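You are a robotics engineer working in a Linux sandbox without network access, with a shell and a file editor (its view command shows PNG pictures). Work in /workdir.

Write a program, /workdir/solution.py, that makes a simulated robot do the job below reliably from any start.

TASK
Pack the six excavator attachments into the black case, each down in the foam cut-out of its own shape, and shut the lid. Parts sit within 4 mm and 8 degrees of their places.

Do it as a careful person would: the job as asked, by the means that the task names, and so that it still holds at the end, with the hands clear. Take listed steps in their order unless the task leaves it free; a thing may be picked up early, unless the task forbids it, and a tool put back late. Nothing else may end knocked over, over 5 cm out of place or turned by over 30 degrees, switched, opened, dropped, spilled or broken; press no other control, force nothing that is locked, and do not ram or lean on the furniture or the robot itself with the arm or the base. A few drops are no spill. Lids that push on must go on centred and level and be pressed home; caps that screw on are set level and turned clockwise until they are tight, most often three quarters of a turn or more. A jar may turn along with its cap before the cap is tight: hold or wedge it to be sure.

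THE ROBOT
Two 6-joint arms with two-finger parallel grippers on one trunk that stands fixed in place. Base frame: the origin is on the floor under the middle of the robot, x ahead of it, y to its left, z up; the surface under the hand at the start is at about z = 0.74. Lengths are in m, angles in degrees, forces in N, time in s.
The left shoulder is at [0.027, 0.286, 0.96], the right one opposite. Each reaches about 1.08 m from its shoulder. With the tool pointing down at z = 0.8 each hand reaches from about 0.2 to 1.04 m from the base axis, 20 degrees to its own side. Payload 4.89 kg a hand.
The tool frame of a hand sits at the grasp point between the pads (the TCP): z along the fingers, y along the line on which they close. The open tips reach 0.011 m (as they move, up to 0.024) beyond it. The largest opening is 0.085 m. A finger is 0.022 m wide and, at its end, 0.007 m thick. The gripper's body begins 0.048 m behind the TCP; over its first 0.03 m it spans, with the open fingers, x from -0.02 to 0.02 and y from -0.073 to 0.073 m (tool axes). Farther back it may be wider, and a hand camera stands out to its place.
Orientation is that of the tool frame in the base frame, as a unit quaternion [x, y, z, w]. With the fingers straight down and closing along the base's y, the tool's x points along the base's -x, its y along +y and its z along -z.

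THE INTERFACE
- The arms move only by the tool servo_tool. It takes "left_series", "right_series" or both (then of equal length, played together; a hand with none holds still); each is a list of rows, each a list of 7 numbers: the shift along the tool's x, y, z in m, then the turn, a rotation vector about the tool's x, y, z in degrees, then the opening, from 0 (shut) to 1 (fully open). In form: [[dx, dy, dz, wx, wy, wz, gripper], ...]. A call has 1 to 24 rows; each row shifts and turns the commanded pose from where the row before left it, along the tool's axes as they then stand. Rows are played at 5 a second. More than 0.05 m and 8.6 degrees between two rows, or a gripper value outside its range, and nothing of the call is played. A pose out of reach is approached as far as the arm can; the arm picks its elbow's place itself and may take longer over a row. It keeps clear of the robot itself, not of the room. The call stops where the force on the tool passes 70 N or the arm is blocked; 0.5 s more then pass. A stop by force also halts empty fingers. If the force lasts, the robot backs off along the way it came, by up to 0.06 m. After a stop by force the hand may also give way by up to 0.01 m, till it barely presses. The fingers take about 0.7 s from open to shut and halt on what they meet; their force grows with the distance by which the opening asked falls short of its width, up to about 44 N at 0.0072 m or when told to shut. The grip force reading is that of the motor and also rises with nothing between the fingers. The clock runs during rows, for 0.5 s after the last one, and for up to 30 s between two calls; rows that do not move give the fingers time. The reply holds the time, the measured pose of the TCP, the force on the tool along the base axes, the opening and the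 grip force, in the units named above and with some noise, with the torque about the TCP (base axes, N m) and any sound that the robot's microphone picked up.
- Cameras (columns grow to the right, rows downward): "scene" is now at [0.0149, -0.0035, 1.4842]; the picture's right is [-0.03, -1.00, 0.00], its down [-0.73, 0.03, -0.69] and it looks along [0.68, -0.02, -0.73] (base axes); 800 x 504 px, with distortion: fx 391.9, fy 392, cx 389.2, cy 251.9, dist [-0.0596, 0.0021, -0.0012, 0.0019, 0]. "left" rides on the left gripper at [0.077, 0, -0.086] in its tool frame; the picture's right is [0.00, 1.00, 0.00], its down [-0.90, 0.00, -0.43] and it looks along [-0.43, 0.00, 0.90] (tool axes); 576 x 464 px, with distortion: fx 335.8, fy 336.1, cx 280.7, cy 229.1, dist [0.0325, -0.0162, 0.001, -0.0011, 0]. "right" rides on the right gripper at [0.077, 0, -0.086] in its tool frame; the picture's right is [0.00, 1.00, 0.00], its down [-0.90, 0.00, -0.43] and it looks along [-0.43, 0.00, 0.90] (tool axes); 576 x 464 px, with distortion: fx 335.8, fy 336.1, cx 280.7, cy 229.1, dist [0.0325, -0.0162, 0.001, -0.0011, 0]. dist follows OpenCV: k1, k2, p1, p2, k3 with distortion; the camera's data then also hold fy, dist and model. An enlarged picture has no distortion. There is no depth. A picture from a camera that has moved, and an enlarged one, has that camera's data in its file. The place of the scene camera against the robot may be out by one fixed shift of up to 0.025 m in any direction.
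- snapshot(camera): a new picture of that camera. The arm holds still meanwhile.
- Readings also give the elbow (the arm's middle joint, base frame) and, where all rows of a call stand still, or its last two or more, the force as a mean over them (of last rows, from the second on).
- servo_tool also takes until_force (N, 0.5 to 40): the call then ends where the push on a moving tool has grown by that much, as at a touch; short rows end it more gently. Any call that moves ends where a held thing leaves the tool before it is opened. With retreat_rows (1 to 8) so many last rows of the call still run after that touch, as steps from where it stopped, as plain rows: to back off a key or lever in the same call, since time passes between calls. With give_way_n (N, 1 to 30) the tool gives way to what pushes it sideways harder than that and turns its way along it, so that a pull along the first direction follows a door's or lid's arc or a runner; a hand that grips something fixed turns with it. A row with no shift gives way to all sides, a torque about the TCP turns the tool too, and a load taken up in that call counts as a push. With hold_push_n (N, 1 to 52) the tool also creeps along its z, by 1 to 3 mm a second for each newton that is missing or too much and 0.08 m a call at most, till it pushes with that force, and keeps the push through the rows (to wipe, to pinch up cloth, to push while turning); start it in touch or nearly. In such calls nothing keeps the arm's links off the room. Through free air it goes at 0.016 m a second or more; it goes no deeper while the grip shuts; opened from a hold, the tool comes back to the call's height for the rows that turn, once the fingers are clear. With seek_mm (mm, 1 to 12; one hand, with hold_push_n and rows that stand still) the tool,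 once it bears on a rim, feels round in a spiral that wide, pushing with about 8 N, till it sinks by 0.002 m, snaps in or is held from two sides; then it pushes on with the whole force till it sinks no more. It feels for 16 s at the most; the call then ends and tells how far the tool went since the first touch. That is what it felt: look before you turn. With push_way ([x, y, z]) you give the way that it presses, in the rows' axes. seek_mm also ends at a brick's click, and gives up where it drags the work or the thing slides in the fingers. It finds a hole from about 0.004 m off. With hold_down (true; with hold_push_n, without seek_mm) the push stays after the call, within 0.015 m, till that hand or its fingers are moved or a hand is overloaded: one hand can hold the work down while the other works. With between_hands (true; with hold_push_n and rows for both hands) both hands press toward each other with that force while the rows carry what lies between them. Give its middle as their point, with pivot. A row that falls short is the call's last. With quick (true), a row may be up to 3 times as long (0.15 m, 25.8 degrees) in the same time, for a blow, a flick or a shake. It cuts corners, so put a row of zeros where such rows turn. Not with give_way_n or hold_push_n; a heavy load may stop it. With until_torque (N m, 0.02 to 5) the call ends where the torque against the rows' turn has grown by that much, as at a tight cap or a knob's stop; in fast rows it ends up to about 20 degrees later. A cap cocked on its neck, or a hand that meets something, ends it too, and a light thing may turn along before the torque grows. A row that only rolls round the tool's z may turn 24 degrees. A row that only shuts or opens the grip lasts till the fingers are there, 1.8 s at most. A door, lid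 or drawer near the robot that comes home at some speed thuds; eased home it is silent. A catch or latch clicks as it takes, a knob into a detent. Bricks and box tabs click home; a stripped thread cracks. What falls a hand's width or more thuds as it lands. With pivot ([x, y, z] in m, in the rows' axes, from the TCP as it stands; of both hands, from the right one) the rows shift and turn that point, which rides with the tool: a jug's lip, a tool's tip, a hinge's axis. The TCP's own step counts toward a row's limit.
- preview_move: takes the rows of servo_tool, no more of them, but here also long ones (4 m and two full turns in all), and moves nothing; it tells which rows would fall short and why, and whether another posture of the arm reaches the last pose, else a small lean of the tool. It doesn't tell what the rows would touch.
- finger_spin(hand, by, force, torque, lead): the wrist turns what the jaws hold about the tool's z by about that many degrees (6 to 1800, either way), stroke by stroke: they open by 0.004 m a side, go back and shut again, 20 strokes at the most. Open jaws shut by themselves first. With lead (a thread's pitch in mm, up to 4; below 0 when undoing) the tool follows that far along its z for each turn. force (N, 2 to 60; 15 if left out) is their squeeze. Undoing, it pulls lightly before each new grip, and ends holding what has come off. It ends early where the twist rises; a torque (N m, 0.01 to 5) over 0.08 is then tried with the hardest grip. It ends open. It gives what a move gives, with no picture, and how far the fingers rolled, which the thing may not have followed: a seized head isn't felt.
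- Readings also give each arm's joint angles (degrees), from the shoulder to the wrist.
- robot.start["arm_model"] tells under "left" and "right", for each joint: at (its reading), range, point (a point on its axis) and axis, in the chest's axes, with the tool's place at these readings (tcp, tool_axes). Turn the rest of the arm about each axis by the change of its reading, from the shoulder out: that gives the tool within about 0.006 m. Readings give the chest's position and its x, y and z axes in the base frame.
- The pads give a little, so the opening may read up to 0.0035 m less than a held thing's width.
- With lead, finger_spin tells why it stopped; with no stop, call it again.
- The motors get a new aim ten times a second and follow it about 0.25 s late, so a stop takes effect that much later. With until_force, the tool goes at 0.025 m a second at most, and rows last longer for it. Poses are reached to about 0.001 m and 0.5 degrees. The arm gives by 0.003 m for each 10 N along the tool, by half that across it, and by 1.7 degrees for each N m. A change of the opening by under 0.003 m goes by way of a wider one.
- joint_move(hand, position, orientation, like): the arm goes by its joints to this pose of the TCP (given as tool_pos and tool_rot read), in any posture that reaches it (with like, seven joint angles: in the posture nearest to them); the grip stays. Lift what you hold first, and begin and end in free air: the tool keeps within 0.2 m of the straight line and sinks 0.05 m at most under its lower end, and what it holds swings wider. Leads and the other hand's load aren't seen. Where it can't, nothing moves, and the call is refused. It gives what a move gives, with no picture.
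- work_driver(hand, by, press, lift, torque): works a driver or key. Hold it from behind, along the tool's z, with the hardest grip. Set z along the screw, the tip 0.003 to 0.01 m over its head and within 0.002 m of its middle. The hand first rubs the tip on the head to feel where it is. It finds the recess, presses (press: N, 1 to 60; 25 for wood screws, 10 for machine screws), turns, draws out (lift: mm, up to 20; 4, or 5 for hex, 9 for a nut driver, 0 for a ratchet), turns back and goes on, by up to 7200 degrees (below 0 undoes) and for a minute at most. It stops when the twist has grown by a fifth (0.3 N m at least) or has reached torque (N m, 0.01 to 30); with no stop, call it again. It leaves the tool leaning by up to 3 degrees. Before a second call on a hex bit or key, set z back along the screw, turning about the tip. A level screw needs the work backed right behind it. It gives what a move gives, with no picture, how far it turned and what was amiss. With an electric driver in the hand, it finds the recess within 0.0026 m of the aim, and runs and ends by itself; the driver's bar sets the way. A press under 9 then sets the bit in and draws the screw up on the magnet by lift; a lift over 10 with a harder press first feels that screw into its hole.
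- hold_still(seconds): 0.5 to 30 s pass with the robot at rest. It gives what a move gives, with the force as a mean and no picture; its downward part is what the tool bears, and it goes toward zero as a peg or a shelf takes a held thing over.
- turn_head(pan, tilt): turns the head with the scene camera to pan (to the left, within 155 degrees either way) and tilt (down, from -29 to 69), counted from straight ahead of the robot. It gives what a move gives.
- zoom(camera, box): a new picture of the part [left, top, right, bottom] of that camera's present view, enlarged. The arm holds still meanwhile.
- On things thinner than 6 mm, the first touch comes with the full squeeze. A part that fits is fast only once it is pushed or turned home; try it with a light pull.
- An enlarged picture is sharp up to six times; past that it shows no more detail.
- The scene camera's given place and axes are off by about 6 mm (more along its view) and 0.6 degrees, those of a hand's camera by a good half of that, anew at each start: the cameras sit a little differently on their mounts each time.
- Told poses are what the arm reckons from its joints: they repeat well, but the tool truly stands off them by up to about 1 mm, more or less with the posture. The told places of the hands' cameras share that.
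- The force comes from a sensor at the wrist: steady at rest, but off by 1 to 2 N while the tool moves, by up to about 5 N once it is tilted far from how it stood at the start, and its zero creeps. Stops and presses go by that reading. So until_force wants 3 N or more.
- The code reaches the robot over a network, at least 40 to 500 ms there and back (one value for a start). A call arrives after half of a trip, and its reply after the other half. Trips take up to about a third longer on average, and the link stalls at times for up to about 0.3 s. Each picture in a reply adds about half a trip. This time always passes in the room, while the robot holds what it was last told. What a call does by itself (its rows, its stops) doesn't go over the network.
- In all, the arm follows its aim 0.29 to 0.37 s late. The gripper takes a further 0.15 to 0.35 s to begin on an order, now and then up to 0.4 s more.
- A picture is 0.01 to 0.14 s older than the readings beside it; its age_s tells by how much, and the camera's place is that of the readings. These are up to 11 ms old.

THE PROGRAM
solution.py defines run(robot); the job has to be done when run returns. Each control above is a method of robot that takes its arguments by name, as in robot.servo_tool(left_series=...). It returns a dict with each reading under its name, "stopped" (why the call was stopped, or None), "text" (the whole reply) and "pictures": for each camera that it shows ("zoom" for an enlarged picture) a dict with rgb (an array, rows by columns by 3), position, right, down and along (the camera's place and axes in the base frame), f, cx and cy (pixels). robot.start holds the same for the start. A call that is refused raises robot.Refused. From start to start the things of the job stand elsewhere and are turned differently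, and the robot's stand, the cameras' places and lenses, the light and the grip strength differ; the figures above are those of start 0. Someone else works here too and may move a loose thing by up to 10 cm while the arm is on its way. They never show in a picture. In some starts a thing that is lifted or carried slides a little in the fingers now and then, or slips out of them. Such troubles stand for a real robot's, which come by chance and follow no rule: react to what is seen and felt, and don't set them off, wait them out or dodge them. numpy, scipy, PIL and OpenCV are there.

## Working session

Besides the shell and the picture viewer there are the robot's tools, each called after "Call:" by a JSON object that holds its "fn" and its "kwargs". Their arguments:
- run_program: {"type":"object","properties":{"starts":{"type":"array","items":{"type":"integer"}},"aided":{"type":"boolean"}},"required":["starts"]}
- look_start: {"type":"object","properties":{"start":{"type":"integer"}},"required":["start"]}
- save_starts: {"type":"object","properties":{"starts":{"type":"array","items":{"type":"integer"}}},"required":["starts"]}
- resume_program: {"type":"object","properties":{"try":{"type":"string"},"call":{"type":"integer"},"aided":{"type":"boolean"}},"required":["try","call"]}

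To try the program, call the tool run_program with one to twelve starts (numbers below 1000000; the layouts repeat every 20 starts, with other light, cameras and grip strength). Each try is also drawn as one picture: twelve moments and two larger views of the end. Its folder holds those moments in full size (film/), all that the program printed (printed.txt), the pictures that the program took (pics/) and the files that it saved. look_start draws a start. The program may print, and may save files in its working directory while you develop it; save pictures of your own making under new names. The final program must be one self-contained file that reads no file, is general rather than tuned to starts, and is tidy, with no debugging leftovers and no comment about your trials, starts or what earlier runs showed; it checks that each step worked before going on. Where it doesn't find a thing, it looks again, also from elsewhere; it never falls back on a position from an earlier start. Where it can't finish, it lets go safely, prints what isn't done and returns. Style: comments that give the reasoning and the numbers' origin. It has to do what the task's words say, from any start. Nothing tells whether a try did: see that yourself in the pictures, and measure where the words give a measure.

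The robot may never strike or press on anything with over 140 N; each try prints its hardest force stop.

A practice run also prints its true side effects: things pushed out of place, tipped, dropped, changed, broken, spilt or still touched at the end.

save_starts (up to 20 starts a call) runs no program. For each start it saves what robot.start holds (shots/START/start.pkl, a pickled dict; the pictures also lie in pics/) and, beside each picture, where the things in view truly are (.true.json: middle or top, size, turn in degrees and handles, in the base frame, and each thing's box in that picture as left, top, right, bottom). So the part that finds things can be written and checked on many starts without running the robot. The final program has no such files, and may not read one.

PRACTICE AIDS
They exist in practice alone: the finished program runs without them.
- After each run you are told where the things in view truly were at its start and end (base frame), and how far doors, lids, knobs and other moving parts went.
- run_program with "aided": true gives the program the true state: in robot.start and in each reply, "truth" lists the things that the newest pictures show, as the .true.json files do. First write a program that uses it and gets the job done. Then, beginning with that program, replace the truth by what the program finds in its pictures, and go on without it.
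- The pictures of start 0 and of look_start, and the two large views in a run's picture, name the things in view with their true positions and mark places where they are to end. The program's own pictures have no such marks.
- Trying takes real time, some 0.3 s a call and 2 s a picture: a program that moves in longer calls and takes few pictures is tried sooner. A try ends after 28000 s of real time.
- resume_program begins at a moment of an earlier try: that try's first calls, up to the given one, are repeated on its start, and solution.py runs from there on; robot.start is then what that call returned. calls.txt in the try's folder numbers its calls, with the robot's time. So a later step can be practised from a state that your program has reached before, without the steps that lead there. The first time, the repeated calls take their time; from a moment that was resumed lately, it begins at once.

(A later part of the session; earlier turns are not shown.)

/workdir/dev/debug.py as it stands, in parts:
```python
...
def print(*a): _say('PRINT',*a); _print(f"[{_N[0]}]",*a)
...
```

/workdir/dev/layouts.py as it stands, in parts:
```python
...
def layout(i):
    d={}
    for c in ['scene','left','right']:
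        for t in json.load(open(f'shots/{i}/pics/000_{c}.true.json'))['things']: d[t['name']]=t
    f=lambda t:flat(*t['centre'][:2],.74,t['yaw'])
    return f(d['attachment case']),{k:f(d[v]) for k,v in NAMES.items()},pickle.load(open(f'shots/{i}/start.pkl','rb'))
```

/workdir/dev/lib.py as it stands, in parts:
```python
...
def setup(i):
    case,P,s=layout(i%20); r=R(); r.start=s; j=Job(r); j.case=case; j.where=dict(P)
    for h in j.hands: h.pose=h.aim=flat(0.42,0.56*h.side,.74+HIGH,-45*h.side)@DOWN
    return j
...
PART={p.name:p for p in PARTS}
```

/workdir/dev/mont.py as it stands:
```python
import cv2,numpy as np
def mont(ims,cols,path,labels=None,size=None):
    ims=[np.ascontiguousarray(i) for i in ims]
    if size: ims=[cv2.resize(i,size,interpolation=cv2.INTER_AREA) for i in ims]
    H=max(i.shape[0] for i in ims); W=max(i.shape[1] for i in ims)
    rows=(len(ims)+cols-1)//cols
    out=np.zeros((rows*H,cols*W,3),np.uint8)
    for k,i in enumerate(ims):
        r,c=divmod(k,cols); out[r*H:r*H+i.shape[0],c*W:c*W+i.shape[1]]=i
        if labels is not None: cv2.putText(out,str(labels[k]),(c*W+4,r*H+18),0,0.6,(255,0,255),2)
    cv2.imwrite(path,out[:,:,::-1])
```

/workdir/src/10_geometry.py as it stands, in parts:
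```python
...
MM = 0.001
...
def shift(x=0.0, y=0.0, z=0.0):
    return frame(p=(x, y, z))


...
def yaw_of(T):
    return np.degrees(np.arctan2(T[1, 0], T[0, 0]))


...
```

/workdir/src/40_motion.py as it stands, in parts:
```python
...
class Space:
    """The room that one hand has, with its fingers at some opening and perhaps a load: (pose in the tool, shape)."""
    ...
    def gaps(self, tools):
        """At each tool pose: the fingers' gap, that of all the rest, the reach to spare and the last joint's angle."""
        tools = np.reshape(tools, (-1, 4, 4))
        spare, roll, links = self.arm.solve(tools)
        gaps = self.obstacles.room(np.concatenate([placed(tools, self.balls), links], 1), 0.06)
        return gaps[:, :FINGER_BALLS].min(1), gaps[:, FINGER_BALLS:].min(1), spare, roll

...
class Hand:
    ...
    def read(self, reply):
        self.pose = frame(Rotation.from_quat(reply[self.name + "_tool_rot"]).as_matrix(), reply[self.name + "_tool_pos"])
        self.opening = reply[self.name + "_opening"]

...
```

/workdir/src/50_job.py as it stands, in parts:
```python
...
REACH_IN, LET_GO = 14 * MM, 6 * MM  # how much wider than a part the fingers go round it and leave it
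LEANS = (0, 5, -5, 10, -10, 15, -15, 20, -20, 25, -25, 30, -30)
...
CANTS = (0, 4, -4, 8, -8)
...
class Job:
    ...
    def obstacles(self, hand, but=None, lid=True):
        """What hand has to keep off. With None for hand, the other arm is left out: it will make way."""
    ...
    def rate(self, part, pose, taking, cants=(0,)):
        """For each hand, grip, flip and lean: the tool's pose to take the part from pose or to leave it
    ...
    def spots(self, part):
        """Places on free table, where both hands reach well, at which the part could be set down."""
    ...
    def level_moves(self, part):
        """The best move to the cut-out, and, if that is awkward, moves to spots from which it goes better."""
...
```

```bash
cd /workdir && sed -n 330,600p src/50_job.py; cat dev/debug.py; cat dev/t4.py; cat dev/lib.py
```

```text
            tools = TIPPED.copy()
            tools[:, 2, 3] = self.table_z - (part.shape.corners @ parts[:, 2, :3].T + parts[:, 2, 3]).min(0)
            gaps = table.room(placed(tools, hand_balls(width + LET_GO)))
            # It has to land as planned from 7 degrees all round: those are the eight nearest directions.
            costs = np.where((gaps[:, :FINGER_BALLS].min(1) > 2 * MM) & (gaps[:, FINGER_BALLS:].min(1) > 9 * MM),
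                             landing[directions.query(-parts[:, 2, :3], 8)[1]].max(1), np.inf)
            for hand in self.hands:
                key = part.name, hand.name, k
                to_pick = Space(hand.arm, obstacles, width + REACH_IN).strain([pick, shift(z=0.02) @ pick, pick @ shift(z=-STAND_OFF)])
                to_pick = 0.6 * to_pick.max() + penalty + 6 * self.failures[key] + self.bias(hand, pick) + 2 * RELAY_COST
                options += [Move(to_pick + costs[i], hand, key, width, pick, tools[i], inv(tool), True) for i in costs.argsort()[:3]]
        headings = np.array([spot @ shift(z=-self.table_z) @ turn("z", yaw) for spot in self.spots(part) for yaw in range(0, 360, 30)])
        moves = []
        for move in sorted(options, key=lambda m: m.cost)[:60 * bool(len(headings))]:
            places = headings @ move.place
            costs = Space(move.hand.arm, obstacles, move.width + LET_GO).strain([places, places @ shift(z=-STAND_OFF)]).max(0)
            costs = 0.6 * costs + [3 * distance + angle / 90 for distance, angle in (apart(place, move.pick) for place in places)]
            moves.append(move._replace(cost=move.cost + costs.min(), place=places[costs.argmin()]))
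        return moves

    def choose(self, part):
        moves = self.level_moves(part)
        if min(move.cost for move in moves) > (25 if tilt_of(self.where[part.name]) > 15 else 60):
            moves += self.turning_moves(part)
        move = min(moves, key=lambda m: m.cost)
        if not np.isfinite(move.cost):
            raise Setback(f"no hand has room to take the {part.name} to its place")
        return move

    # -------------------------------------------------------------- one part

    def find_again(self, view, part):
        """Brings the poses of the part and of its neighbours up to date from a close picture."""
        known = self.where.pop(part.name)
        self.trail[part.name].append(known[:2, 3])
        result = refine([view], part, known, self.case, self.things())
        for other in PARTS:
            if other.name not in self.packed and (other is not part or result.support < 0.7):
                find = self.sight(view, other, known[:2, 3], 0.2)
                if find and (find.support > result.support if other is part else find.merit > 1.15):
                    self.where[other.name] = find.pose
        if part.name not in self.where:
            if result.support < 0.58:
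                raise Setback(f"the {part.name} is not where it was")
            self.where[part.name] = result.pose

    def take(self, part):
        """Grips the part. It may have been moved meanwhile, so it is found anew from just above."""
        seen_by = None
        for _ in range(6):
            move = self.choose(part)
            hand, above = move.hand, move.pick @ shift(z=-STAND_OFF)
            distance, angle = apart(hand.pose, above)
            self.make_way(hand)
            if abs(hand.asked - move.width - REACH_IN) > 1 * MM:
                hand.fingers(move.width + REACH_IN)
            hand.travel(above, self.space(hand))
            if seen_by is hand and distance < 0.03 and angle < 15:
                break
            self.find_again(hand.look(), part)
            seen_by = hand
        else:
            raise Setback(f"the {part.name} keeps changing its place")
        pose = self.where[part.name]
        if hand.move(move.pick, until_force=6):
            result = fit([hand.look()], part.shape, pose, spread((3, 3, 1.5), (1, 1, 3)), 3 * MM, self.things(part) + [(self.case, BASE)])
            if result.support > 0.5 and apart(result.pose, pose)[0] < 3.5 * MM:
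                hand.fingers(0.0)
                # The pads give by up to 3.5 mm.
                if -5 * MM < hand.opening - move.width < 3 * MM:
                    self.trodden.append(self.where.pop(part.name)[:2, 3])
                    return move
                hand.fingers(move.width + REACH_IN)
        self.failures[move.key] += 0.3
        hand.move(above)
        raise Setback(f"the {part.name} could not be gripped")

    def hold_in(self, view, hand, part, held):
        """The part's pose in the tool. It can slide between the pads and swing about the line through them."""
        pads = hand.pose @ shift(z=tip_reach(hand.opening) - 6 * MM)

        def trial(pose, change=np.eye(4)):
            return fit([view], part.shape, pads @ change @ inv(pads) @ pose, spread((3, 0.7, 2), (0.7, 4, 2)), 3 * MM,
                       self.things(), pads)
        best = trial(hand.pose @ held)
        if best.support < 0.7:
            changes = [shift(x * MM, 0, z * MM) @ turn("y", swing)
                       for x, z, swing in itertools.product((-10, -5, 0, 5, 10), (-5, 0, 5), range(-24, 25, 8))]
            changes += [turn(axis, angle) for axis in "xz" for angle in (-8, -4, 4, 8)]
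            best = trial(max((trial(hand.pose @ held, change) for change in changes), key=lambda f: f.support).pose)
        if best.support < 0.55:
            raise Setback(f"the {part.name} does not sit in the fingers as it was taken")
        return inv(hand.pose) @ best.pose

    def bring(self, hand, part, held, goal):
        """Carries the part to just over the goal, no higher than the things around it ask for."""
        space = self.space(hand, load=(held, part.shape))
        tools = np.array([shift(z=lift) @ goal @ inv(held) for lift in np.arange(0.026, 0.08, 0.004)])
        hand.travel(tools[np.argmax(np.minimum(space.room(tools), 0.013))], space, 0.013, 0.03)

    def insert(self, part, move):
        """Lowers the held part into its cut-out. Part and foam are measured in one picture, so that
        the errors of the arm and of the camera's place drop out."""
        hand, held = move.hand, move.held
        seat = inv(self.case) @ move.place @ held
        self.bring(hand, part, held, self.case @ seat)
        over = shift(z=(FOAM - FLOOR + 5) * MM)
        # If it lands on the foam, it is tried again a little to each side.
        offsets = [(0, 0), (0, 0), (1, 0), (-1, 0), (0, 1), (0, -1)]
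        for _ in range(12):
            view = hand.look()
            held = self.hold_in(view, hand, part, held)
            goal = self.follow_case(view, self.things() + [(hand.pose @ held, part.shape)]) @ seat
            tool = goal @ shift(*np.array(offsets[0]) * 1.2 * MM) @ inv(held)
            fingers, rest, spare, _ = self.space(hand).gaps([tool, over @ tool])
            if fingers.min() < -2 * MM or rest.min() < 3 * MM or spare.min() < 1 * MM:
                raise Setback(f"the {part.name} has slid too far in the fingers")
            distance, angle = apart(hand.pose, over @ tool)
            if not hand.move(over @ tool, 0.01):
                break
            if distance > 4 * MM or angle > 3:
                continue
            # Rows of 1.5 mm keep the push small: the arm stops 0.3 s late.
            hand.move(shift(z=-1.5 * MM) @ tool, 1.5 * MM, until_force=5)
            if (hand.pose @ held)[2, 3] - goal[2, 3] < 4 * MM or not hand.holding():
                return
            hand.move(over @ tool, 0.01)
            offsets.pop(0)
            if not offsets:
                break
        raise Setback(f"the {part.name} does not go into its cut-out")

    def set_down(self, hand, part, held):
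        """Lowers the part until it touches, and lets go."""
        if hand.holding():
            foot = carry(hand.pose @ held, part.shape.corners)[:, 2].min()
            hand.move(shift(z=self.table_z - foot - 2 * MM) @ hand.aim, 2 * MM, until_force=5)
        if hand.holding():
            pose = hand.pose @ held
            self.where[part.name] = level(pose, self.table_z) if tilt_of(pose) < 60 else pose
            hand.fingers(hand.opening + 2 * MM + LET_GO)
        hand.move(hand.aim @ shift(z=-STAND_OFF), 0.008)

    def put_aside(self, hand, part, held):
        """Sets the part down on the nearest free spot; where it is, if there is no way to one."""
        goals = [spot @ turn("z", yaw) for spot in self.spots(part) for yaw in range(0, 360, 30)]
        space = Space(hand.arm, self.obstacles(hand), hand.opening + LET_GO)
        costs = [space.strain(goal @ inv(held)) + np.dot(apart(goal, hand.pose @ held), (20, 1 / 60)) for goal in goals]
        if np.isfinite(costs).any():
            with suppress(Setback):
                self.bring(hand, part, held, goals[np.argmin(costs)])
        self.set_down(hand, part, held)

    def pack(self, part):
        """One move of a part: into its cut-out, or to a better spot."""
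        move = self.take(part)
        hand, first = move.hand, len(move.hand.track)
        try:
            if not hand.move(shift(z=0.02) @ hand.aim, 0.01) or not hand.holding():
                raise Setback(f"the {part.name} could not be lifted")
            if move.relay:
                self.bring(hand, part, move.held, move.place @ move.held)
                return self.set_down(hand, part, move.held)
            self.insert(part, move)
        except Setback:
            if not hand.holding():
                hand.move(shift(z=0.04) @ hand.aim)
                raise Setback(f"the {part.name} slipped out") from None
            self.failures[move.key] += 1
            self.put_aside(hand, part, move.held)
            raise
        finally:
            self.trail[part.name] += hand.track[first:]
        if hand.holding():
            hand.fingers(hand.opening + 2 * MM + LET_GO)
        hand.move(shift(z=0.04) @ hand.aim, 0.015)
        view = hand.look()
        case = self.follow_case(view, self.things() + [(self.case @ part.seat, part.shape)])
        if not self.seated(view, case, part):
            raise Setback(f"the {part.name} is not down in its cut-out")
        self.packed.add(part.name)

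    def pack_all(self):
        """Packs the parts in their order, which leaves the fingers most room. One that is lost or lies on
        the case comes first; one that keeps giving trouble waits until the others have had their turn."""
        def rank(part):
            urgent = part in self.lost() or off_case(self.case, carry(self.where[part.name], part.shape.corners)).min() < 0
            return tries[part.name] // 4 - urgent
        tries, unsure = Counter(), False
        while max(tries.values(), default=0) < 16:
            waiting = [part for part in PARTS if part.name not in self.packed]
            try:
                if unsure or not waiting:
                    tries["review"] += 0.5
                    self.review()
                    unsure = False
                    if len(self.packed) == len(PARTS):
                        return
                    continue
                part = min(waiting, key=rank)
                tries[part.name] += 1
                if part in self.lost():
                    self.search()
                else:
                    self.pack(part)
            except Setback as setback:
                print("Setback:", setback)
                unsure = bool(self.lost()) or "case" in str(setback)
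        raise Setback("the tries are used up")

    # -------------------------------------------------------------- the lid

    def lid_sweeps(self):
        """The sweeps that an arm can make, the plainest first."""
        kinds = [(0, lean, first, swivel) for lean in (35, 31, 42) for first in (0, 20, 35) for swivel in (0, 25, -25)]
        kinds += [(edge, lean, first, -edge * swivel) for lean in (45, 38, 55) for first in (0, -15, 15)
                  for swivel in (55, 40) for edge in (1, -1)]
        obstacles = self.obstacles(None, lid=False)
        for kind in kinds:
            sweep, openings = lid_sweep(self.case, self.lid, *kind)
            found = []
            for hand, flip in itertools.product(self.hands, (0, 180)):
                tools = sweep @ turn("z", flip)
                path = np.r_[[tools[0] @ shift(z=-0.045)], tools]
                fingers, rest, spare, roll = Space(hand.arm, obstacles, openings[-1]).gaps(path)
                if spare.min() > 0.01 and rest.min() > 9 * MM and fingers.min() > -3 * MM:
                    found.append((np.abs(roll).max() / 900 - spare.min(), hand, tools))
            if found:
                yield (*min(found, key=lambda f: f[0])[1:], openings)

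    def measure_lid(self):
        for view in self.case_views():
            angle, support = lid_angle(view, self.case, np.arange(0, LID_OPEN + 1, 2.5))
            if support > 0.55:
                self.lid = angle
                return
        raise Setback("the lid could not be seen")

    def shut_lid(self):
        for _ in range(3):
            hand, tools, openings = next(self.lid_sweeps(), (None,) * 3)
            if hand is None:
                raise Setback("no hand can follow the lid")
            self.make_way(hand)
            hand.fingers(openings[0])
            hand.travel(tools[0] @ shift(z=-0.045), self.space(hand))
            if hand.move(tools[0], until_force=6) and hand.play(tools[1:], openings[1:], until_force=20):
                self.lid = 0.0
            hand.fingers(FULL_OPENING)
            hand.move(hand.aim @ shift(z=-0.05))
            self.measure_lid()
            if self.lid < 60:
                return


def run(robot):
    job = Job(robot)
    try:
        job.survey()
        job.pack_all()
        job.shut_lid()
    except Setback as setback:
        print("Stopped:", setback)
    for hand in job.hands:
        try:
            job.rest(hand)
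        except Setback as setback:
            print("Stopped:", setback)
    undone = [f"the {part.name} is not packed" for part in PARTS if part.name not in job.packed]
    undone += ["the lid is not shut"] * bool(job.lid > 1.5)
    print("Not done: " + "; ".join(undone) if undone else "All six parts are packed and the lid is shut.")


# ================================================================== development harness
import pickle as _pk, time as _tm, traceback as _tb
_NAMES={'breaker':'breaker attachment','bucket':'trench bucket','ripper':'ripper attachment','compactor':'plate compactor','magnet':'lifting magnet','coupler':'quick coupler'}
_LOG=[]; _TXT=[]; _TRUTH={}; _T=[0.0]; _VIEWS=[]; _N=[0]
def _say(*a): _TXT.append(f"[{_N[0]:3d} {_T[0]:6.1f}] "+' '.join(str(x) for x in a))
def _p(T): return f"({T[0,3]*1000:.1f} {T[1,3]*1000:.1f} {T[2,3]*1000:.1f} yaw {yaw_of(T):.1f} tilt {min(tilt_of(T),180-tilt_of(T)):.1f})"
def _d(T): v=untwist(T); return '['+' '.join(f"{a:.1f}" for a in np.r_[v[:3]*1000,np.degrees(v[3:])])+']'
class _Robot:
    def __init__(s,r): s.r=r; s.start=r.start; s.Refused=r.Refused
    def __getattr__(s,n):
        f=getattr(s.r,n)
        def g(**k):
            r=f(**k); _N[0]+=1; _T[0]=r.get('t',_T[0])
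            for t in r.get('truth') or []:
                if isinstance(t,dict): _TRUTH[t['name']]=t
            if n=='servo_tool':
                h='left' if 'left_series' in k else 'right'
                extra=[l[:110] for l in r['text'].split('\n') if 'heard' in l or 'leant' in l or 'out of reach' in l]
                _say('   servo',h,len(k[h+'_series']),'uf',k.get('until_force'),'pos',r[h+'_tool_pos'],'F',r[h+'_ft_force'],'op',r[h+'_opening'],r[h+'_grip_force'],str(r['stopped'] or '')[:75],extra or '')
                _LOG.append(('servo',_N[0],k,r['text']))
            return r
        return g
_vi=View.__init__
def _view_init(self,picture,camera,own=()):
    _vi(self,picture,camera,own); self.id=len(_VIEWS); self.fits=[]
    _VIEWS.append(dict(call=_N[0],pic={k:v for k,v in picture.items() if k!='rgb'},png=cv2.imencode('.png',picture['rgb'])[1],cam=camera.name,fix=camera.fix,
        tool=own[0][0] if own else None,opening=_JOB[0].hands[HANDS.index(camera.name)].opening if own else None,truth=dict(_TRUTH),fits=self.fits,
        case=_JOB[0].case,where=dict(_JOB[0].where),packed=set(_JOB[0].packed)))
    _say('view',self.id,camera.name)
View.__init__=_view_init
_fit=fit
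def fit(views,shape,guess,*a,**k):
    r=_fit(views,shape,guess,*a,**k); view=views[0]
    name=next((p.name for p in PARTS if p.shape is shape),'lid' if shape is LID else 'foam')
    view.fits.append((name,guess,r.pose,r.support,r.seen))
    import sys; who=sys._getframe(1).f_code.co_name
    if who not in('<listcomp>','<genexpr>','find_part','trial','refine','find_case'): _say('  fit',who,name,f"sup {r.support:.2f} n {r.seen}",_p(r.pose),'moved',_d(inv(guess)@r.pose))
    return r
def _truth(name):
    t=_TRUTH.get(_NAMES.get(name,name)); return t and (t['centre'],t.get('yaw'),t.get('tilt'),t.get('now'))
def _wrap(cls,name,after):
    f=getattr(cls,name)
    def g(self,*a,**k):
        r=f(self,*a,**k); after(self,r,*a); return r
    setattr(cls,name,g)
_wrap(Job,'survey',lambda s,r:_say('SURVEY case',_p(s.case),_truth('attachment case'),[_d(c.fix) for c in(s.hands[0].camera,s.hands[1].camera,s.head)],{k:_p(v) for k,v in s.where.items()}))
_wrap(Job,'sight',lambda s,r,v,p,*a:r and _say('  sight',v.id,p.name,_p(r.pose),f"{r.merit:.2f}/{r.support:.2f}",_truth(p.name)))
_wrap(Job,'choose',lambda s,r,p,*a:_say('CHOOSE',p.name,r and (r.hand.name,p.grips.index(r.key[2]) if r.key[2] in p.grips else f'T{r.key[2]} w{r.width*1000:.0f} to {tilt_of(r.place@r.held):.0f}',round(float(r.cost),1),_p(r.pick),_p(r.place),r.relay)))
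_wrap(Job,'hold_in',lambda s,r,v,h,p,held:_say('  hold change',_d(r@inv(held)),'n',len(v.fits),'sup',round(max(f[3] for f in v.fits),2)))
_wrap(Job,'follow_case',lambda s,r,v,b:_say('  follow',_d(inv(s.case)@r),'n',sum(f[0]=='foam' for f in v.fits),'sup',round(max(f[3] for f in v.fits if f[0]=='foam'),2)))
_wrap(Job,'insert',lambda s,r,p,m:_say('INSERTED',p.name,'tool z',round(m.hand.pose[2,3]*1000,1),'nominal',round(m.place[2,3]*1000,1)))
_wrap(Job,'seated',lambda s,r,v,c,p:_say('SEATED',p.name,r,_truth(p.name),'goal',_p(s.case@p.seat)))
def _w(s,p): return p.name in s.where and (_p(s.where[p.name]),round(tilt_of(s.where[p.name])),np.round(carry(s.where[p.name],p.shape.middle)*1000).tolist())
_wrap(Job,'inspect',lambda s,r,p,pl:_say('INSPECT',p.name,np.round(pl,3),_w(s,p),_truth(p.name)))
_wrap(Job,'find_again',lambda s,r,v,p:_say('  AGAIN',p.name,_w(s,p),_truth(p.name)))
_JOB=[None]; _ji=Job.__init__
def _job_init(self,robot): _JOB[0]=self; _ji(self,robot)
Job.__init__=_job_init
_print=print
def print(*a): _say('PRINT',*a); _print(f"[{_N[0]}]",*a)
_run=run
def run(robot):
    t=_tm.time()
    try: _run(_Robot(robot))
    except Exception: _say(_tb.format_exc()); _print(_tb.format_exc()[-900:])
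    open('trace.txt','w').write('\n'.join(_TXT)); _pk.dump(dict(views=_VIEWS,log=_LOG),open('views.pkl','wb'))
    _print('real',round(_tm.time()-t),'cpu',round(_tm.process_time()))
exec(open('dev/lib.py').read())
def distractors(i):
    d={}
    for c in ['scene','left','right']:
        for t in json.load(open(f'shots/{i}/pics/000_{c}.true.json'))['things']: d[t['name']]=t
    return d
for i in map(int,sys.argv[1:]) if len(sys.argv)>1 else range(20):
    j=setup(i); out=[]; t0=time.time(); todo=list(PARTS); n=0; tr=0
    while todo and n<14:
        part=todo.pop(0); n+=1
        try: m=j.choose(part)
        except Setback: out.append(part.name[:4]+':NONE'); todo.append(part); continue
        h=m.hand; h.opening=m.width+REACH_IN; t1=time.time()
        a=j.space(h).route(h.aim,m.pick@shift(z=-STAND_OFF),0.02)
        j.trodden.append(j.where.pop(part.name)[:2,3])
        h.opening=m.width; sp=j.space(h,None,(m.held,part.shape))
        tools=np.array([shift(z=l)@m.place for l in np.arange(0.026,0.08,0.004)]); g=tools[np.argmax(np.minimum(sp.room(tools),0.013))]
        b=sp.route(shift(z=.02)@m.pick,g,0.013)
        if m.relay: j.where[part.name]=m.place@m.held; todo.insert(0,part)
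        else: j.packed.add(part.name)
        h.opening+=LET_GO
        c=j.space(h).route(shift(z=.04)@m.place,h.aim,0.03); tr=max(tr,time.time()-t1)
        out.append(f"{part.name[:4]}{'>R' if m.relay else ''}:{h.name[0]}{part.grips.index(m.key[2]) if m.key[2] in part.grips else 'T'} l{180-tilt_of(m.pick):.0f} c{m.cost:.0f} "+'/'.join('X' if q is None else str(len(q)) for q in(a,b,c))+(f" z{(b[:,2].max()-m.pick[2,3])*1000:.0f}" if b is not None else ''))
    sw=list(itertools.islice(j.lid_sweeps(),1)); rt=sw and j.space(sw[0][0]).route(sw[0][0].aim,sw[0][1][0]@shift(z=-.045),.02)
    print(i,'|'.join(out),'lid',sw and (sw[0][0].name,round(180-tilt_of(sw[0][1][0])),None if rt is None else len(rt)),round(time.time()-t0),round(tr,1),flush=True)
import glob,time,pickle,re,json,sys
for f in sorted(glob.glob('src/*.py'))+['dev/layouts.py','dev/mont.py']: exec(open(f).read())
class R: pass
def setup(i):
    case,P,s=layout(i%20); r=R(); r.start=s; j=Job(r); j.case=case; j.where=dict(P)
    for h in j.hands: h.pose=h.aim=flat(0.42,0.56*h.side,.74+HIGH,-45*h.side)@DOWN
    return j
def load(run): return pickle.load(open(f'runs/{run}/views.pkl','rb'))
def val(text,key): return np.array(json.loads(re.search(re.escape(key)+r': (\[.*\])',text).group(1)))
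def reading(d,n,h):
    t=[l for l in d['log'] if l[1]==n][0][3]
    return frame(Rotation.from_quat(val(t,h+'_tool_rot')).as_matrix(),val(t,h+'_tool_pos')),val(t,h+'_joint angles'),val(t,h+'_elbow'),t
def mkview(v,cams=None):
    pic=dict(v['pic'],rgb=cv2.imdecode(v['png'],1)); c=R(); c.fix=v['fix']; c.name=v['cam']
    return View(pic,c,[(v['tool'],finger_shape(v['opening']))] if v['tool'] is not None else [])
def overlay(view,items,im=None):
    im=view.rgb.copy() if im is None else im
    for pose,shape,col in items:
        pts=visible_edges(view.pose[:3,3],shape,pose,view.own)[0]
        px,ok=view.pixels(carry(inv(view.pose)@pose,pts))
        for p in px[ok]: cv2.circle(im,tuple(np.round(p).astype(int)),1,col,-1) if im.shape[1]>700 else im.__setitem__((int(round(p[1])),int(round(p[0]))),col)
    return im
PART={p.name:p for p in PARTS}
```

```bash
cd /workdir && cat dev/layouts.py && ls shots && ls runs | tail -20 && cat > tmp/l1.py <<'EOF'
exec(open('dev/lib.py').read())
for i in range(20):
    case,P,s=layout(i)
    print(i,'case',np.round(case[:2,3],3),round(yaw_of(case)),{k[:4]:(round(v[0,3],2),round(v[1,3],2),round(yaw_of(v))) for k,v in P.items()})
EOF
python3 tmp/l1.py | sed 's/np.float64//g'
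```

```text
import json,pickle
NAMES={'breaker':'breaker attachment','bucket':'trench bucket','ripper':'ripper attachment','compactor':'plate compactor','magnet':'lifting magnet','coupler':'quick coupler'}
def layout(i):
    d={}
    for c in ['scene','left','right']:
        for t in json.load(open(f'shots/{i}/pics/000_{c}.true.json'))['things']: d[t['name']]=t
    f=lambda t:flat(*t['centre'][:2],.74,t['yaw'])
    return f(d['attachment case']),{k:f(d[v]) for k,v in NAMES.items()},pickle.load(open(f'shots/{i}/start.pkl','rb'))
0
1
10
11
12
13
14
15
16
17
18
19
2
3
4
5
6
7
8
9
005_start27
005_start28
005_start29
006_start6
007_start0
007_start2
007_start3
007_start4
007_start5
007_start9
008_start2
008_start7
008_start8
008_start9
009_start10
009_start11
009_start3
009_start4
009_start5
009_start9
0 case [ 0.805 -0.058] 0 {'brea': ((0.78), (0.25), 75), 'buck': ((0.8), (-0.25), 126), 'ripp': ((0.56), (-0.1), 175), 'comp': ((0.65), (-0.38), 134), 'magn': ((0.68), (0.13), 49), 'coup': ((0.56), (0.28), 0)}
1 case [ 0.825 -0.111] 72 {'brea': ((0.84), (0.17), -138), 'buck': ((0.8), (-0.38), 121), 'ripp': ((0.63), (-0.4), 12), 'comp': ((0.92), (-0.47), -34), 'magn': ((0.62), (0.06), -145), 'coup': ((0.69), (0.16), 82)}
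2 case [ 0.761 -0.056] 171 {'brea': ((0.59), (0.17), -63), 'buck': ((0.77), (-0.29), -126), 'ripp': ((0.55), (-0.27), -163), 'comp': ((0.64), (-0.4), 35), 'magn': ((0.53), (0.33), 0), 'coup': ((0.72), (0.2), 134)}
3 case [0.655 0.03 ] -59 {'brea': ((0.58), (0.34), 56), 'buck': ((0.45), (-0.34), -92), 'ripp': ((0.72), (-0.25), 75), 'comp': ((0.55), (-0.22), 60), 'magn': ((0.48), (0.33), -101), 'coup': ((0.52), (0.49), 54)}
4 case [ 0.758 -0.147] 12 {'brea': ((0.62), (0.18), -95), 'buck': ((0.73), (-0.42), -102), 'ripp': ((0.53), (-0.28), -102), 'comp': ((0.5), (-0.47), -121), 'magn': ((0.49), (0.19), -37), 'coup': ((0.71), (0.12), 2)}
5 case [0.786 0.117] -80 {'brea': ((0.61), (0.33), 2), 'buck': ((0.57), (-0.24), 73), 'ripp': ((0.73), (-0.2), 36), 'comp': ((0.67), (-0.33), -129), 'magn': ((0.58), (-0.03), -25), 'coup': ((0.71), (0.44), -51)}
6 case [ 0.699 -0.108] -90 {'brea': ((0.71), (0.12), 167), 'buck': ((0.89), (-0.37), 97), 'ripp': ((0.64), (-0.36), 109), 'comp': ((0.69), (-0.48), 136), 'magn': ((0.7), (0.21), 28), 'coup': ((0.67), (0.35), 24)}
7 case [ 0.729 -0.063] -175 {'brea': ((0.74), (0.22), -107), 'buck': ((0.73), (-0.28), 174), 'ripp': ((0.56), (-0.26), -92), 'comp': ((0.62), (-0.43), 70), 'magn': ((0.57), (0.17), 94), 'coup': ((0.56), (0.35), -162)}
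8 case [0.72  0.071] 169 {'brea': ((0.75), (0.31), -42), 'buck': ((0.72), (-0.17), 146), 'ripp': ((0.68), (-0.29), -163), 'comp': ((0.55), (-0.29), 23), 'magn': ((0.61), (0.33), 123), 'coup': ((0.55), (0.47), 178)}
9 case [0.699 0.153] -64 {'brea': ((0.79), (0.47), -67), 'buck': ((0.69), (-0.1), -84), 'ripp': ((0.59), (-0.11), -100), 'comp': ((0.65), (-0.26), -77), 'magn': ((0.63), (0.4), 79), 'coup': ((0.64), (0.51), 69)}
10 case [0.767 0.104] -20 {'brea': ((0.77), (0.41), 111), 'buck': ((0.72), (-0.26), 58), 'ripp': ((0.55), (-0.27), 158), 'comp': ((0.61), (-0.18), 171), 'magn': ((0.54), (0.18), 167), 'coup': ((0.62), (0.37), 29)}
11 case [0.717 0.081] -25 {'brea': ((0.51), (0.36), 78), 'buck': ((0.68), (-0.16), 68), 'ripp': ((0.56), (-0.15), 35), 'comp': ((0.79), (-0.21), 82), 'magn': ((0.69), (0.44), 11), 'coup': ((0.59), (0.42), 114)}
12 case [0.741 0.119] -92 {'brea': ((0.78), (0.38), -80), 'buck': ((0.82), (-0.15), -81), 'ripp': ((0.61), (-0.14), -59), 'comp': ((0.76), (-0.28), 97), 'magn': ((0.6), (0.34), 47), 'coup': ((0.69), (0.4), -124)}
13 case [ 0.705 -0.038] -107 {'brea': ((0.77), (0.25), 64), 'buck': ((0.64), (-0.29), 0), 'ripp': ((0.78), (-0.3), -45), 'comp': ((0.72), (-0.39), -2), 'magn': ((0.74), (0.41), 111), 'coup': ((0.62), (0.26), 94)}
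14 case [0.673 0.03 ] -82 {'brea': ((0.77), (0.26), 5), 'buck': ((0.59), (-0.24), -179), 'ripp': ((0.57), (-0.36), 74), 'comp': ((0.73), (-0.23), 100), 'magn': ((0.65), (0.28), 16), 'coup': ((0.63), (0.38), 140)}
15 case [0.677 0.066] -91 {'brea': ((0.92), (0.24), 79), 'buck': ((0.83), (-0.16), 74), 'ripp': ((0.62), (-0.2), -12), 'comp': ((0.67), (-0.32), -39), 'magn': ((0.59), (0.28), -24), 'coup': ((0.78), (0.27), -116)}
16 case [ 0.698 -0.05 ] -90 {'brea': ((0.93), (0.12), 37), 'buck': ((0.82), (-0.27), -98), 'ripp': ((0.62), (-0.31), -83), 'comp': ((0.68), (-0.42), 52), 'magn': ((0.76), (0.17), 46), 'coup': ((0.65), (0.42), -135)}
17 case [0.698 0.05 ] -103 {'brea': ((0.64), (0.36), -175), 'buck': ((0.77), (-0.19), -147), 'ripp': ((0.61), (-0.27), -145), 'comp': ((0.78), (-0.34), 167), 'magn': ((0.63), (0.28), -105), 'coup': ((0.61), (0.45), -80)}
18 case [ 0.642 -0.082] -7 {'brea': ((0.71), (0.18), -160), 'buck': ((0.66), (-0.33), 54), 'ripp': ((0.52), (-0.27), -162), 'comp': ((0.52), (-0.46), -105), 'magn': ((0.54), (0.13), -66), 'coup': ((0.57), (0.26), 26)}
19 case [0.639 0.001] 16 {'brea': ((0.58), (0.24), -38), 'buck': ((0.66), (-0.25), 85), 'ripp': ((0.48), (-0.27), 154), 'comp': ((0.51), (-0.37), 103), 'magn': ((0.45), (0.22), -167), 'coup': ((0.45), (0.31), -162)}
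```

View /workdir/shots/1/pics/000_scene.png

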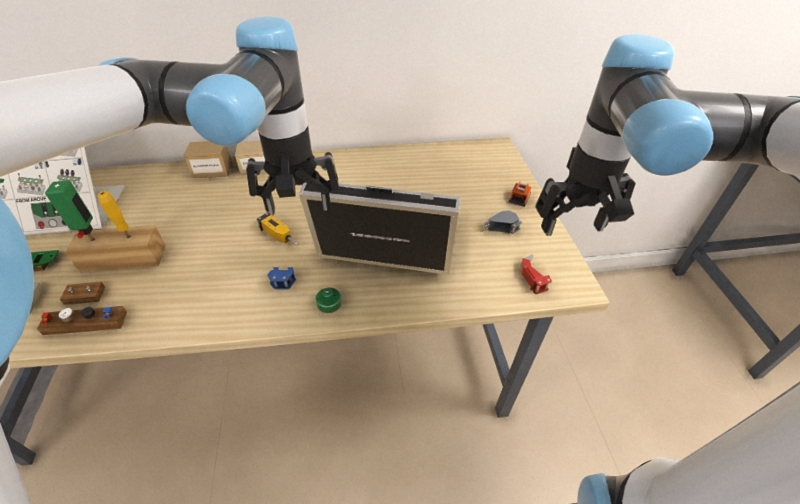

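```bash
cd /workdir && cat > tmp/l1.py <<'EOF'
exec(open('dev/lib.py').read())
j=setup(1); part=PART['breaker']
j.where.pop('compactor'); j.packed.add('compactor')
holds = list(itertools.product(j.hands, part.grips, (0, 180), LEANS))
picks,tp=j.rate(part,j.where['breaker'],True,CANTS)
places,tq=j.rate(part,j.case@part.seat,False)
ob=j.obstacles(None,part)
for (h,g,f,l),a,b,T in zip(holds,tp,tq,places):
    if g is part.grips[0] or np.isfinite(b):
        sp=Space(h.arm,ob,g.width*MM+LET_GO)
        G=sp.gaps([T,shift(z=.04)@T])
        print(h.name,g.x,f,l,round(a,1),round(b,1),[np.round(x*k).tolist() for x,k in zip(G,(1000,1000,1000,1))])
print([ (round(m.cost,1),m.relay) for m in j.level_moves(part)][:20])
print([np.round(s[:2,3],2) for s in j.spots(part)])
EOF
python3 tmp/l1.py
```

```text
left -16 0 0 1.0 inf [[4.0, 43.0], [-7.0, 31.0], [16.0, 11.0], [104.0, 104.0]]
left -16 0 5 1.0 inf [[4.0, 43.0], [-7.0, 31.0], [24.0, 20.0], [102.0, 102.0]]
left -16 0 -5 1.0 inf [[4.0, 43.0], [-4.0, 31.0], [7.0, 2.0], [105.0, 105.0]]
left -16 0 10 1.0 inf [[4.0, 43.0], [-11.0, 29.0], [32.0, 28.0], [101.0, 101.0]]
left -16 0 -10 1.1 inf [[4.0, 43.0], [-11.0, 23.0], [-2.0, -7.0], [107.0, 107.0]]
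left -16 0 15 1.0 inf [[4.0, 43.0], [-16.0, 24.0], [40.0, 35.0], [100.0, 100.0]]
left -16 0 -15 1.1 inf [[4.0, 43.0], [-19.0, 18.0], [-12.0, -16.0], [108.0, 108.0]]
left -16 0 20 6.3 inf [[4.0, 43.0], [-23.0, 17.0], [47.0, 43.0], [99.0, 99.0]]
left -16 0 -20 3.3 inf [[4.0, 43.0], [-22.0, 15.0], [-21.0, -26.0], [110.0, 110.0]]
left -16 0 25 14.8 inf [[4.0, 43.0], [-25.0, 12.0], [53.0, 50.0], [98.0, 98.0]]
left -16 0 -25 6.7 inf [[4.0, 43.0], [-26.0, 11.0], [-31.0, -36.0], [112.0, 112.0]]
left -16 0 30 inf inf [[4.0, 43.0], [-34.0, 6.0], [59.0, 56.0], [96.0, 96.0]]
left -16 0 -30 11.0 inf [[4.0, 43.0], [-30.0, 6.0], [-41.0, -45.0], [114.0, 114.0]]
left -16 180 0 0.1 inf [[4.0, 43.0], [-7.0, 31.0], [16.0, 11.0], [-76.0, -76.0]]
left -16 180 5 0.1 inf [[4.0, 43.0], [-4.0, 31.0], [7.0, 2.0], [-75.0, -75.0]]
left -16 180 -5 0.2 inf [[4.0, 43.0], [-7.0, 31.0], [24.0, 20.0], [-78.0, -78.0]]
left -16 180 10 0.1 inf [[4.0, 43.0], [-11.0, 23.0], [-2.0, -7.0], [-73.0, -73.0]]
left -16 180 -10 0.2 inf [[4.0, 43.0], [-11.0, 29.0], [32.0, 28.0], [-79.0, -79.0]]
left -16 180 15 0.1 inf [[4.0, 43.0], [-19.0, 18.0], [-12.0, -16.0], [-72.0, -72.0]]
left -16 180 -15 4.5 inf [[4.0, 43.0], [-16.0, 24.0], [40.0, 35.0], [-80.0, -80.0]]
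left -16 180 20 2.3 inf [[4.0, 43.0], [-22.0, 15.0], [-21.0, -26.0], [-70.0, -70.0]]
left -16 180 -20 12.5 inf [[4.0, 43.0], [-23.0, 17.0], [47.0, 43.0], [-81.0, -81.0]]
left -16 180 25 5.6 inf [[4.0, 43.0], [-26.0, 11.0], [-31.0, -36.0], [-68.0, -68.0]]
left -16 180 -25 inf inf [[4.0, 43.0], [-25.0, 12.0], [53.0, 50.0], [-82.0, -82.0]]
left -16 180 30 9.9 inf [[4.0, 43.0], [-30.0, 6.0], [-41.0, -45.0], [-66.0, -66.0]]
left -16 180 -30 inf inf [[4.0, 43.0], [-34.0, 6.0], [59.0, 56.0], [-84.0, -84.0]]
right -16 0 0 inf inf [[4.0, 43.0], [4.0, 35.0], [188.0, 182.0], [62.0, 62.0]]
right -16 0 5 inf inf [[4.0, 43.0], [6.0, 35.0], [173.0, 167.0], [61.0, 61.0]]
right -16 0 -5 inf inf [[4.0, 43.0], [0.0, 35.0], [202.0, 196.0], [64.0, 64.0]]
right -16 0 10 inf 8.1 [[4.0, 43.0], [9.0, 35.0], [158.0, 152.0], [59.0, 59.0]]
right -16 0 -10 inf inf [[4.0, 43.0], [-4.0, 35.0], [215.0, 210.0], [65.0, 65.0]]
right -16 0 15 inf 6.1 [[4.0, 43.0], [12.0, 35.0], [143.0, 137.0], [57.0, 57.0]]
right -16 0 -15 inf inf [[4.0, 43.0], [-2.0, 33.0], [228.0, 223.0], [67.0, 67.0]]
right -16 0 20 inf 8.2 [[4.0, 43.0], [8.0, 35.0], [128.0, 122.0], [55.0, 55.0]]
right -16 0 -20 inf inf [[4.0, 43.0], [6.0, 34.0], [240.0, 236.0], [68.0, 68.0]]
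right -16 0 25 inf inf [[4.0, 43.0], [5.0, 35.0], [113.0, 107.0], [53.0, 53.0]]
right -16 0 -25 inf 2.7 [[4.0, 43.0], [18.0, 28.0], [252.0, 248.0], [69.0, 69.0]]
right -16 0 30 inf inf [[4.0, 43.0], [3.0, 34.0], [97.0, 92.0], [50.0, 50.0]]
right -16 0 -30 inf 2.4 [[4.0, 43.0], [18.0, 22.0], [262.0, 259.0], [70.0, 70.0]]
right -16 180 0 inf inf [[4.0, 43.0], [4.0, 35.0], [188.0, 182.0], [-118.0, -118.0]]
right -16 180 5 inf inf [[4.0, 43.0], [0.0, 35.0], [202.0, 196.0], [-116.0, -116.0]]
right -16 180 -5 inf inf [[4.0, 43.0], [6.0, 35.0], [173.0, 167.0], [-119.0, -119.0]]
right -16 180 10 inf inf [[4.0, 43.0], [-4.0, 35.0], [215.0, 210.0], [-115.0, -115.0]]
right -16 180 -10 inf 8.8 [[4.0, 43.0], [9.0, 35.0], [158.0, 152.0], [-121.0, -121.0]]
right -16 180 15 inf inf [[4.0, 43.0], [-2.0, 33.0], [228.0, 223.0], [-113.0, -113.0]]
right -16 180 -15 inf 6.8 [[4.0, 43.0], [12.0, 35.0], [143.0, 137.0], [-123.0, -123.0]]
right -16 180 20 inf inf [[4.0, 43.0], [6.0, 34.0], [240.0, 236.0], [-112.0, -112.0]]
right -16 180 -20 inf 8.9 [[4.0, 43.0], [8.0, 35.0], [128.0, 122.0], [-125.0, -125.0]]
right -16 180 25 inf 3.2 [[4.0, 43.0], [18.0, 28.0], [252.0, 248.0], [-111.0, -111.0]]
right -16 180 -25 inf inf [[4.0, 43.0], [5.0, 35.0], [113.0, 107.0], [-127.0, -127.0]]
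right -16 180 30 inf 2.9 [[4.0, 43.0], [18.0, 22.0], [262.0, 259.0], [-110.0, -110.0]]
right -16 180 -30 inf inf [[4.0, 43.0], [3.0, 34.0], [97.0, 92.0], [-130.0, -130.0]]
right -2 0 10 inf 7.5 [[4.0, 43.0], [10.0, 35.0], [149.0, 143.0], [58.0, 58.0]]
right -2 0 15 inf 6.5 [[4.0, 43.0], [11.0, 35.0], [134.0, 128.0], [56.0, 56.0]]
right -2 0 -30 inf 1.6 [[4.0, 43.0], [20.0, 34.0], [255.0, 252.0], [68.0, 68.0]]
right -2 180 -10 inf 8.2 [[4.0, 43.0], [10.0, 35.0], [149.0, 143.0], [-122.0, -122.0]]
right -2 180 -15 inf 7.2 [[4.0, 43.0], [11.0, 35.0], [134.0, 128.0], [-124.0, -124.0]]
right -2 180 30 inf 2.0 [[4.0, 43.0], [20.0, 34.0], [255.0, 252.0], [-112.0, -112.0]]
right -32 0 10 inf 8.4 [[4.0, 43.0], [8.0, 35.0], [169.0, 162.0], [60.0, 60.0]]
right -32 0 15 inf 7.7 [[4.0, 43.0], [9.0, 35.0], [154.0, 148.0], [58.0, 58.0]]
right -32 0 -15 inf 8.5 [[4.0, 43.0], [8.0, 26.0], [237.0, 232.0], [68.0, 68.0]]
right -32 0 20 inf 6.1 [[4.0, 43.0], [12.0, 35.0], [139.0, 133.0], [56.0, 56.0]]
right -32 0 -20 inf 3.4 [[4.0, 43.0], [17.0, 21.0], [249.0, 244.0], [69.0, 69.0]]
right -32 0 -25 inf 7.0 [[4.0, 43.0], [11.0, 16.0], [260.0, 256.0], [70.0, 70.0]]
right -32 180 -10 inf 9.0 [[4.0, 43.0], [8.0, 35.0], [169.0, 162.0], [-120.0, -120.0]]
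right -32 180 15 inf 9.0 [[4.0, 43.0], [8.0, 26.0], [237.0, 232.0], [-112.0, -112.0]]
right -32 180 -15 inf 8.3 [[4.0, 43.0], [9.0, 35.0], [154.0, 148.0], [-122.0, -122.0]]
right -32 180 20 inf 3.9 [[4.0, 43.0], [17.0, 21.0], [249.0, 244.0], [-111.0, -111.0]]
right -32 180 -20 inf 6.9 [[4.0, 43.0], [12.0, 35.0], [139.0, 133.0], [-124.0, -124.0]]
right -32 180 25 inf 7.4 [[4.0, 43.0], [11.0, 16.0], [260.0, 256.0], [-110.0, -110.0]]
[(np.float64(inf), False), (np.float64(inf), True), (np.float64(inf), True), (np.float64(inf), True), (np.float64(inf), True), (np.float64(inf), True), (np.float64(inf), True), (np.float64(inf), True), (np.float64(inf), True)]
[array([0.82, 0.16])]
```

```bash
cd /workdir && cat > tmp/l1.py <<'EOF'
exec(open('dev/lib.py').read())
for i in range(20):
    j=setup(i); s=j.robot.start
    print(i,[np.round(h.arm.shoulder,3).tolist() for h in j.hands],s['chest position'],[round(v,3) for v in (j.hands[0].arm.upper,j.hands[0].arm.fore,j.hands[0].arm.offset,j.hands[0].arm.wrist,j.hands[0].arm.tool)])
EOF
python3 tmp/l1.py | sed 's/np.float64//g' | head -6; cat shots/1/pics/000_scene.true.json | head -c 2500
```

```text
0 [[0.06, 0.42, 0.96], [0.06, -0.42, 0.96]] [-0.0001, 0.0, 0.9601] [(0.425), (0.392), (-0.134), (0.1), (0.242)]
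1 [[0.06, 0.42, 0.96], [0.06, -0.42, 0.96]] [0.0001, 0.0, 0.9601] [(0.425), (0.392), (-0.134), (0.1), (0.242)]
2 [[0.06, 0.42, 0.96], [0.06, -0.42, 0.96]] [-0.0001, -0.0, 0.9599] [(0.425), (0.392), (-0.134), (0.1), (0.242)]
3 [[0.06, 0.42, 0.96], [0.06, -0.42, 0.96]] [-0.0002, 0.0001, 0.96] [(0.425), (0.392), (-0.134), (0.1), (0.242)]
4 [[0.06, 0.42, 0.96], [0.06, -0.42, 0.96]] [-0.0002, -0.0001, 0.96] [(0.425), (0.392), (-0.134), (0.1), (0.242)]
5 [[0.06, 0.42, 0.96], [0.06, -0.42, 0.96]] [0.0, 0.0, 0.96] [(0.425), (0.392), (-0.134), (0.1), (0.242)]
{"time_s": 0.0, "things": [{"name": "attachment case", "centre": [0.825, -0.111, 0.756], "size": [0.3, 0.21, 0.032], "yaw": 72.0, "tilt": 0, "foot_top_z": [0.74, 0.772]}, {"name": "breaker attachment", "centre": [0.843, 0.172, 0.756], "size": [0.14, 0.044, 0.032], "yaw": -138.0, "tilt": 0, "foot_top_z": [0.74, 0.772], "box": [257, 212, 298, 245]}, {"name": "trench bucket", "centre": [0.795, -0.383, 0.757], "size": [0.089, 0.058, 0.034], "yaw": 121.0, "tilt": 0, "foot_top_z": [0.74, 0.774], "box": [481, 210, 522, 234]}, {"name": "ripper attachment", "centre": [0.633, -0.405, 0.756], "size": [0.094, 0.05, 0.033], "yaw": 12.0, "tilt": 0, "foot_top_z": [0.74, 0.773], "box": [520, 255, 552, 294]}, {"name": "plate compactor", "centre": [0.916, -0.471, 0.763], "size": [0.074, 0.046, 0.046], "yaw": -34.0, "tilt": 0, "foot_top_z": [0.74, 0.786], "box": [508, 181, 532, 207]}, {"name": "lifting magnet", "centre": [0.615, 0.056, 0.762], "size": [0.054, 0.054, 0.044], "yaw": -145.0, "tilt": 0, "foot_top_z": [0.74, 0.784], "box": [315, 287, 342, 313]}, {"name": "quick coupler", "centre": [0.688, 0.159, 0.756], "size": [0.058, 0.042, 0.032], "yaw": 82.0, "tilt": 0, "foot_top_z": [0.74, 0.772], "box": [267, 267, 296, 290]}, {"name": "attachment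 case lid", "centre": [0.677, -0.064, 0.874], "handles": [[0.676, -0.064, 0.988]], "moves": "turns", "axis": [-0.3, -0.95, 0.0], "pivot": [0.722, -0.079, 0.772], "now": 100.0, "shut_open": [0.0, 100.0], "box": [298, 182, 460, 274]}]}
```

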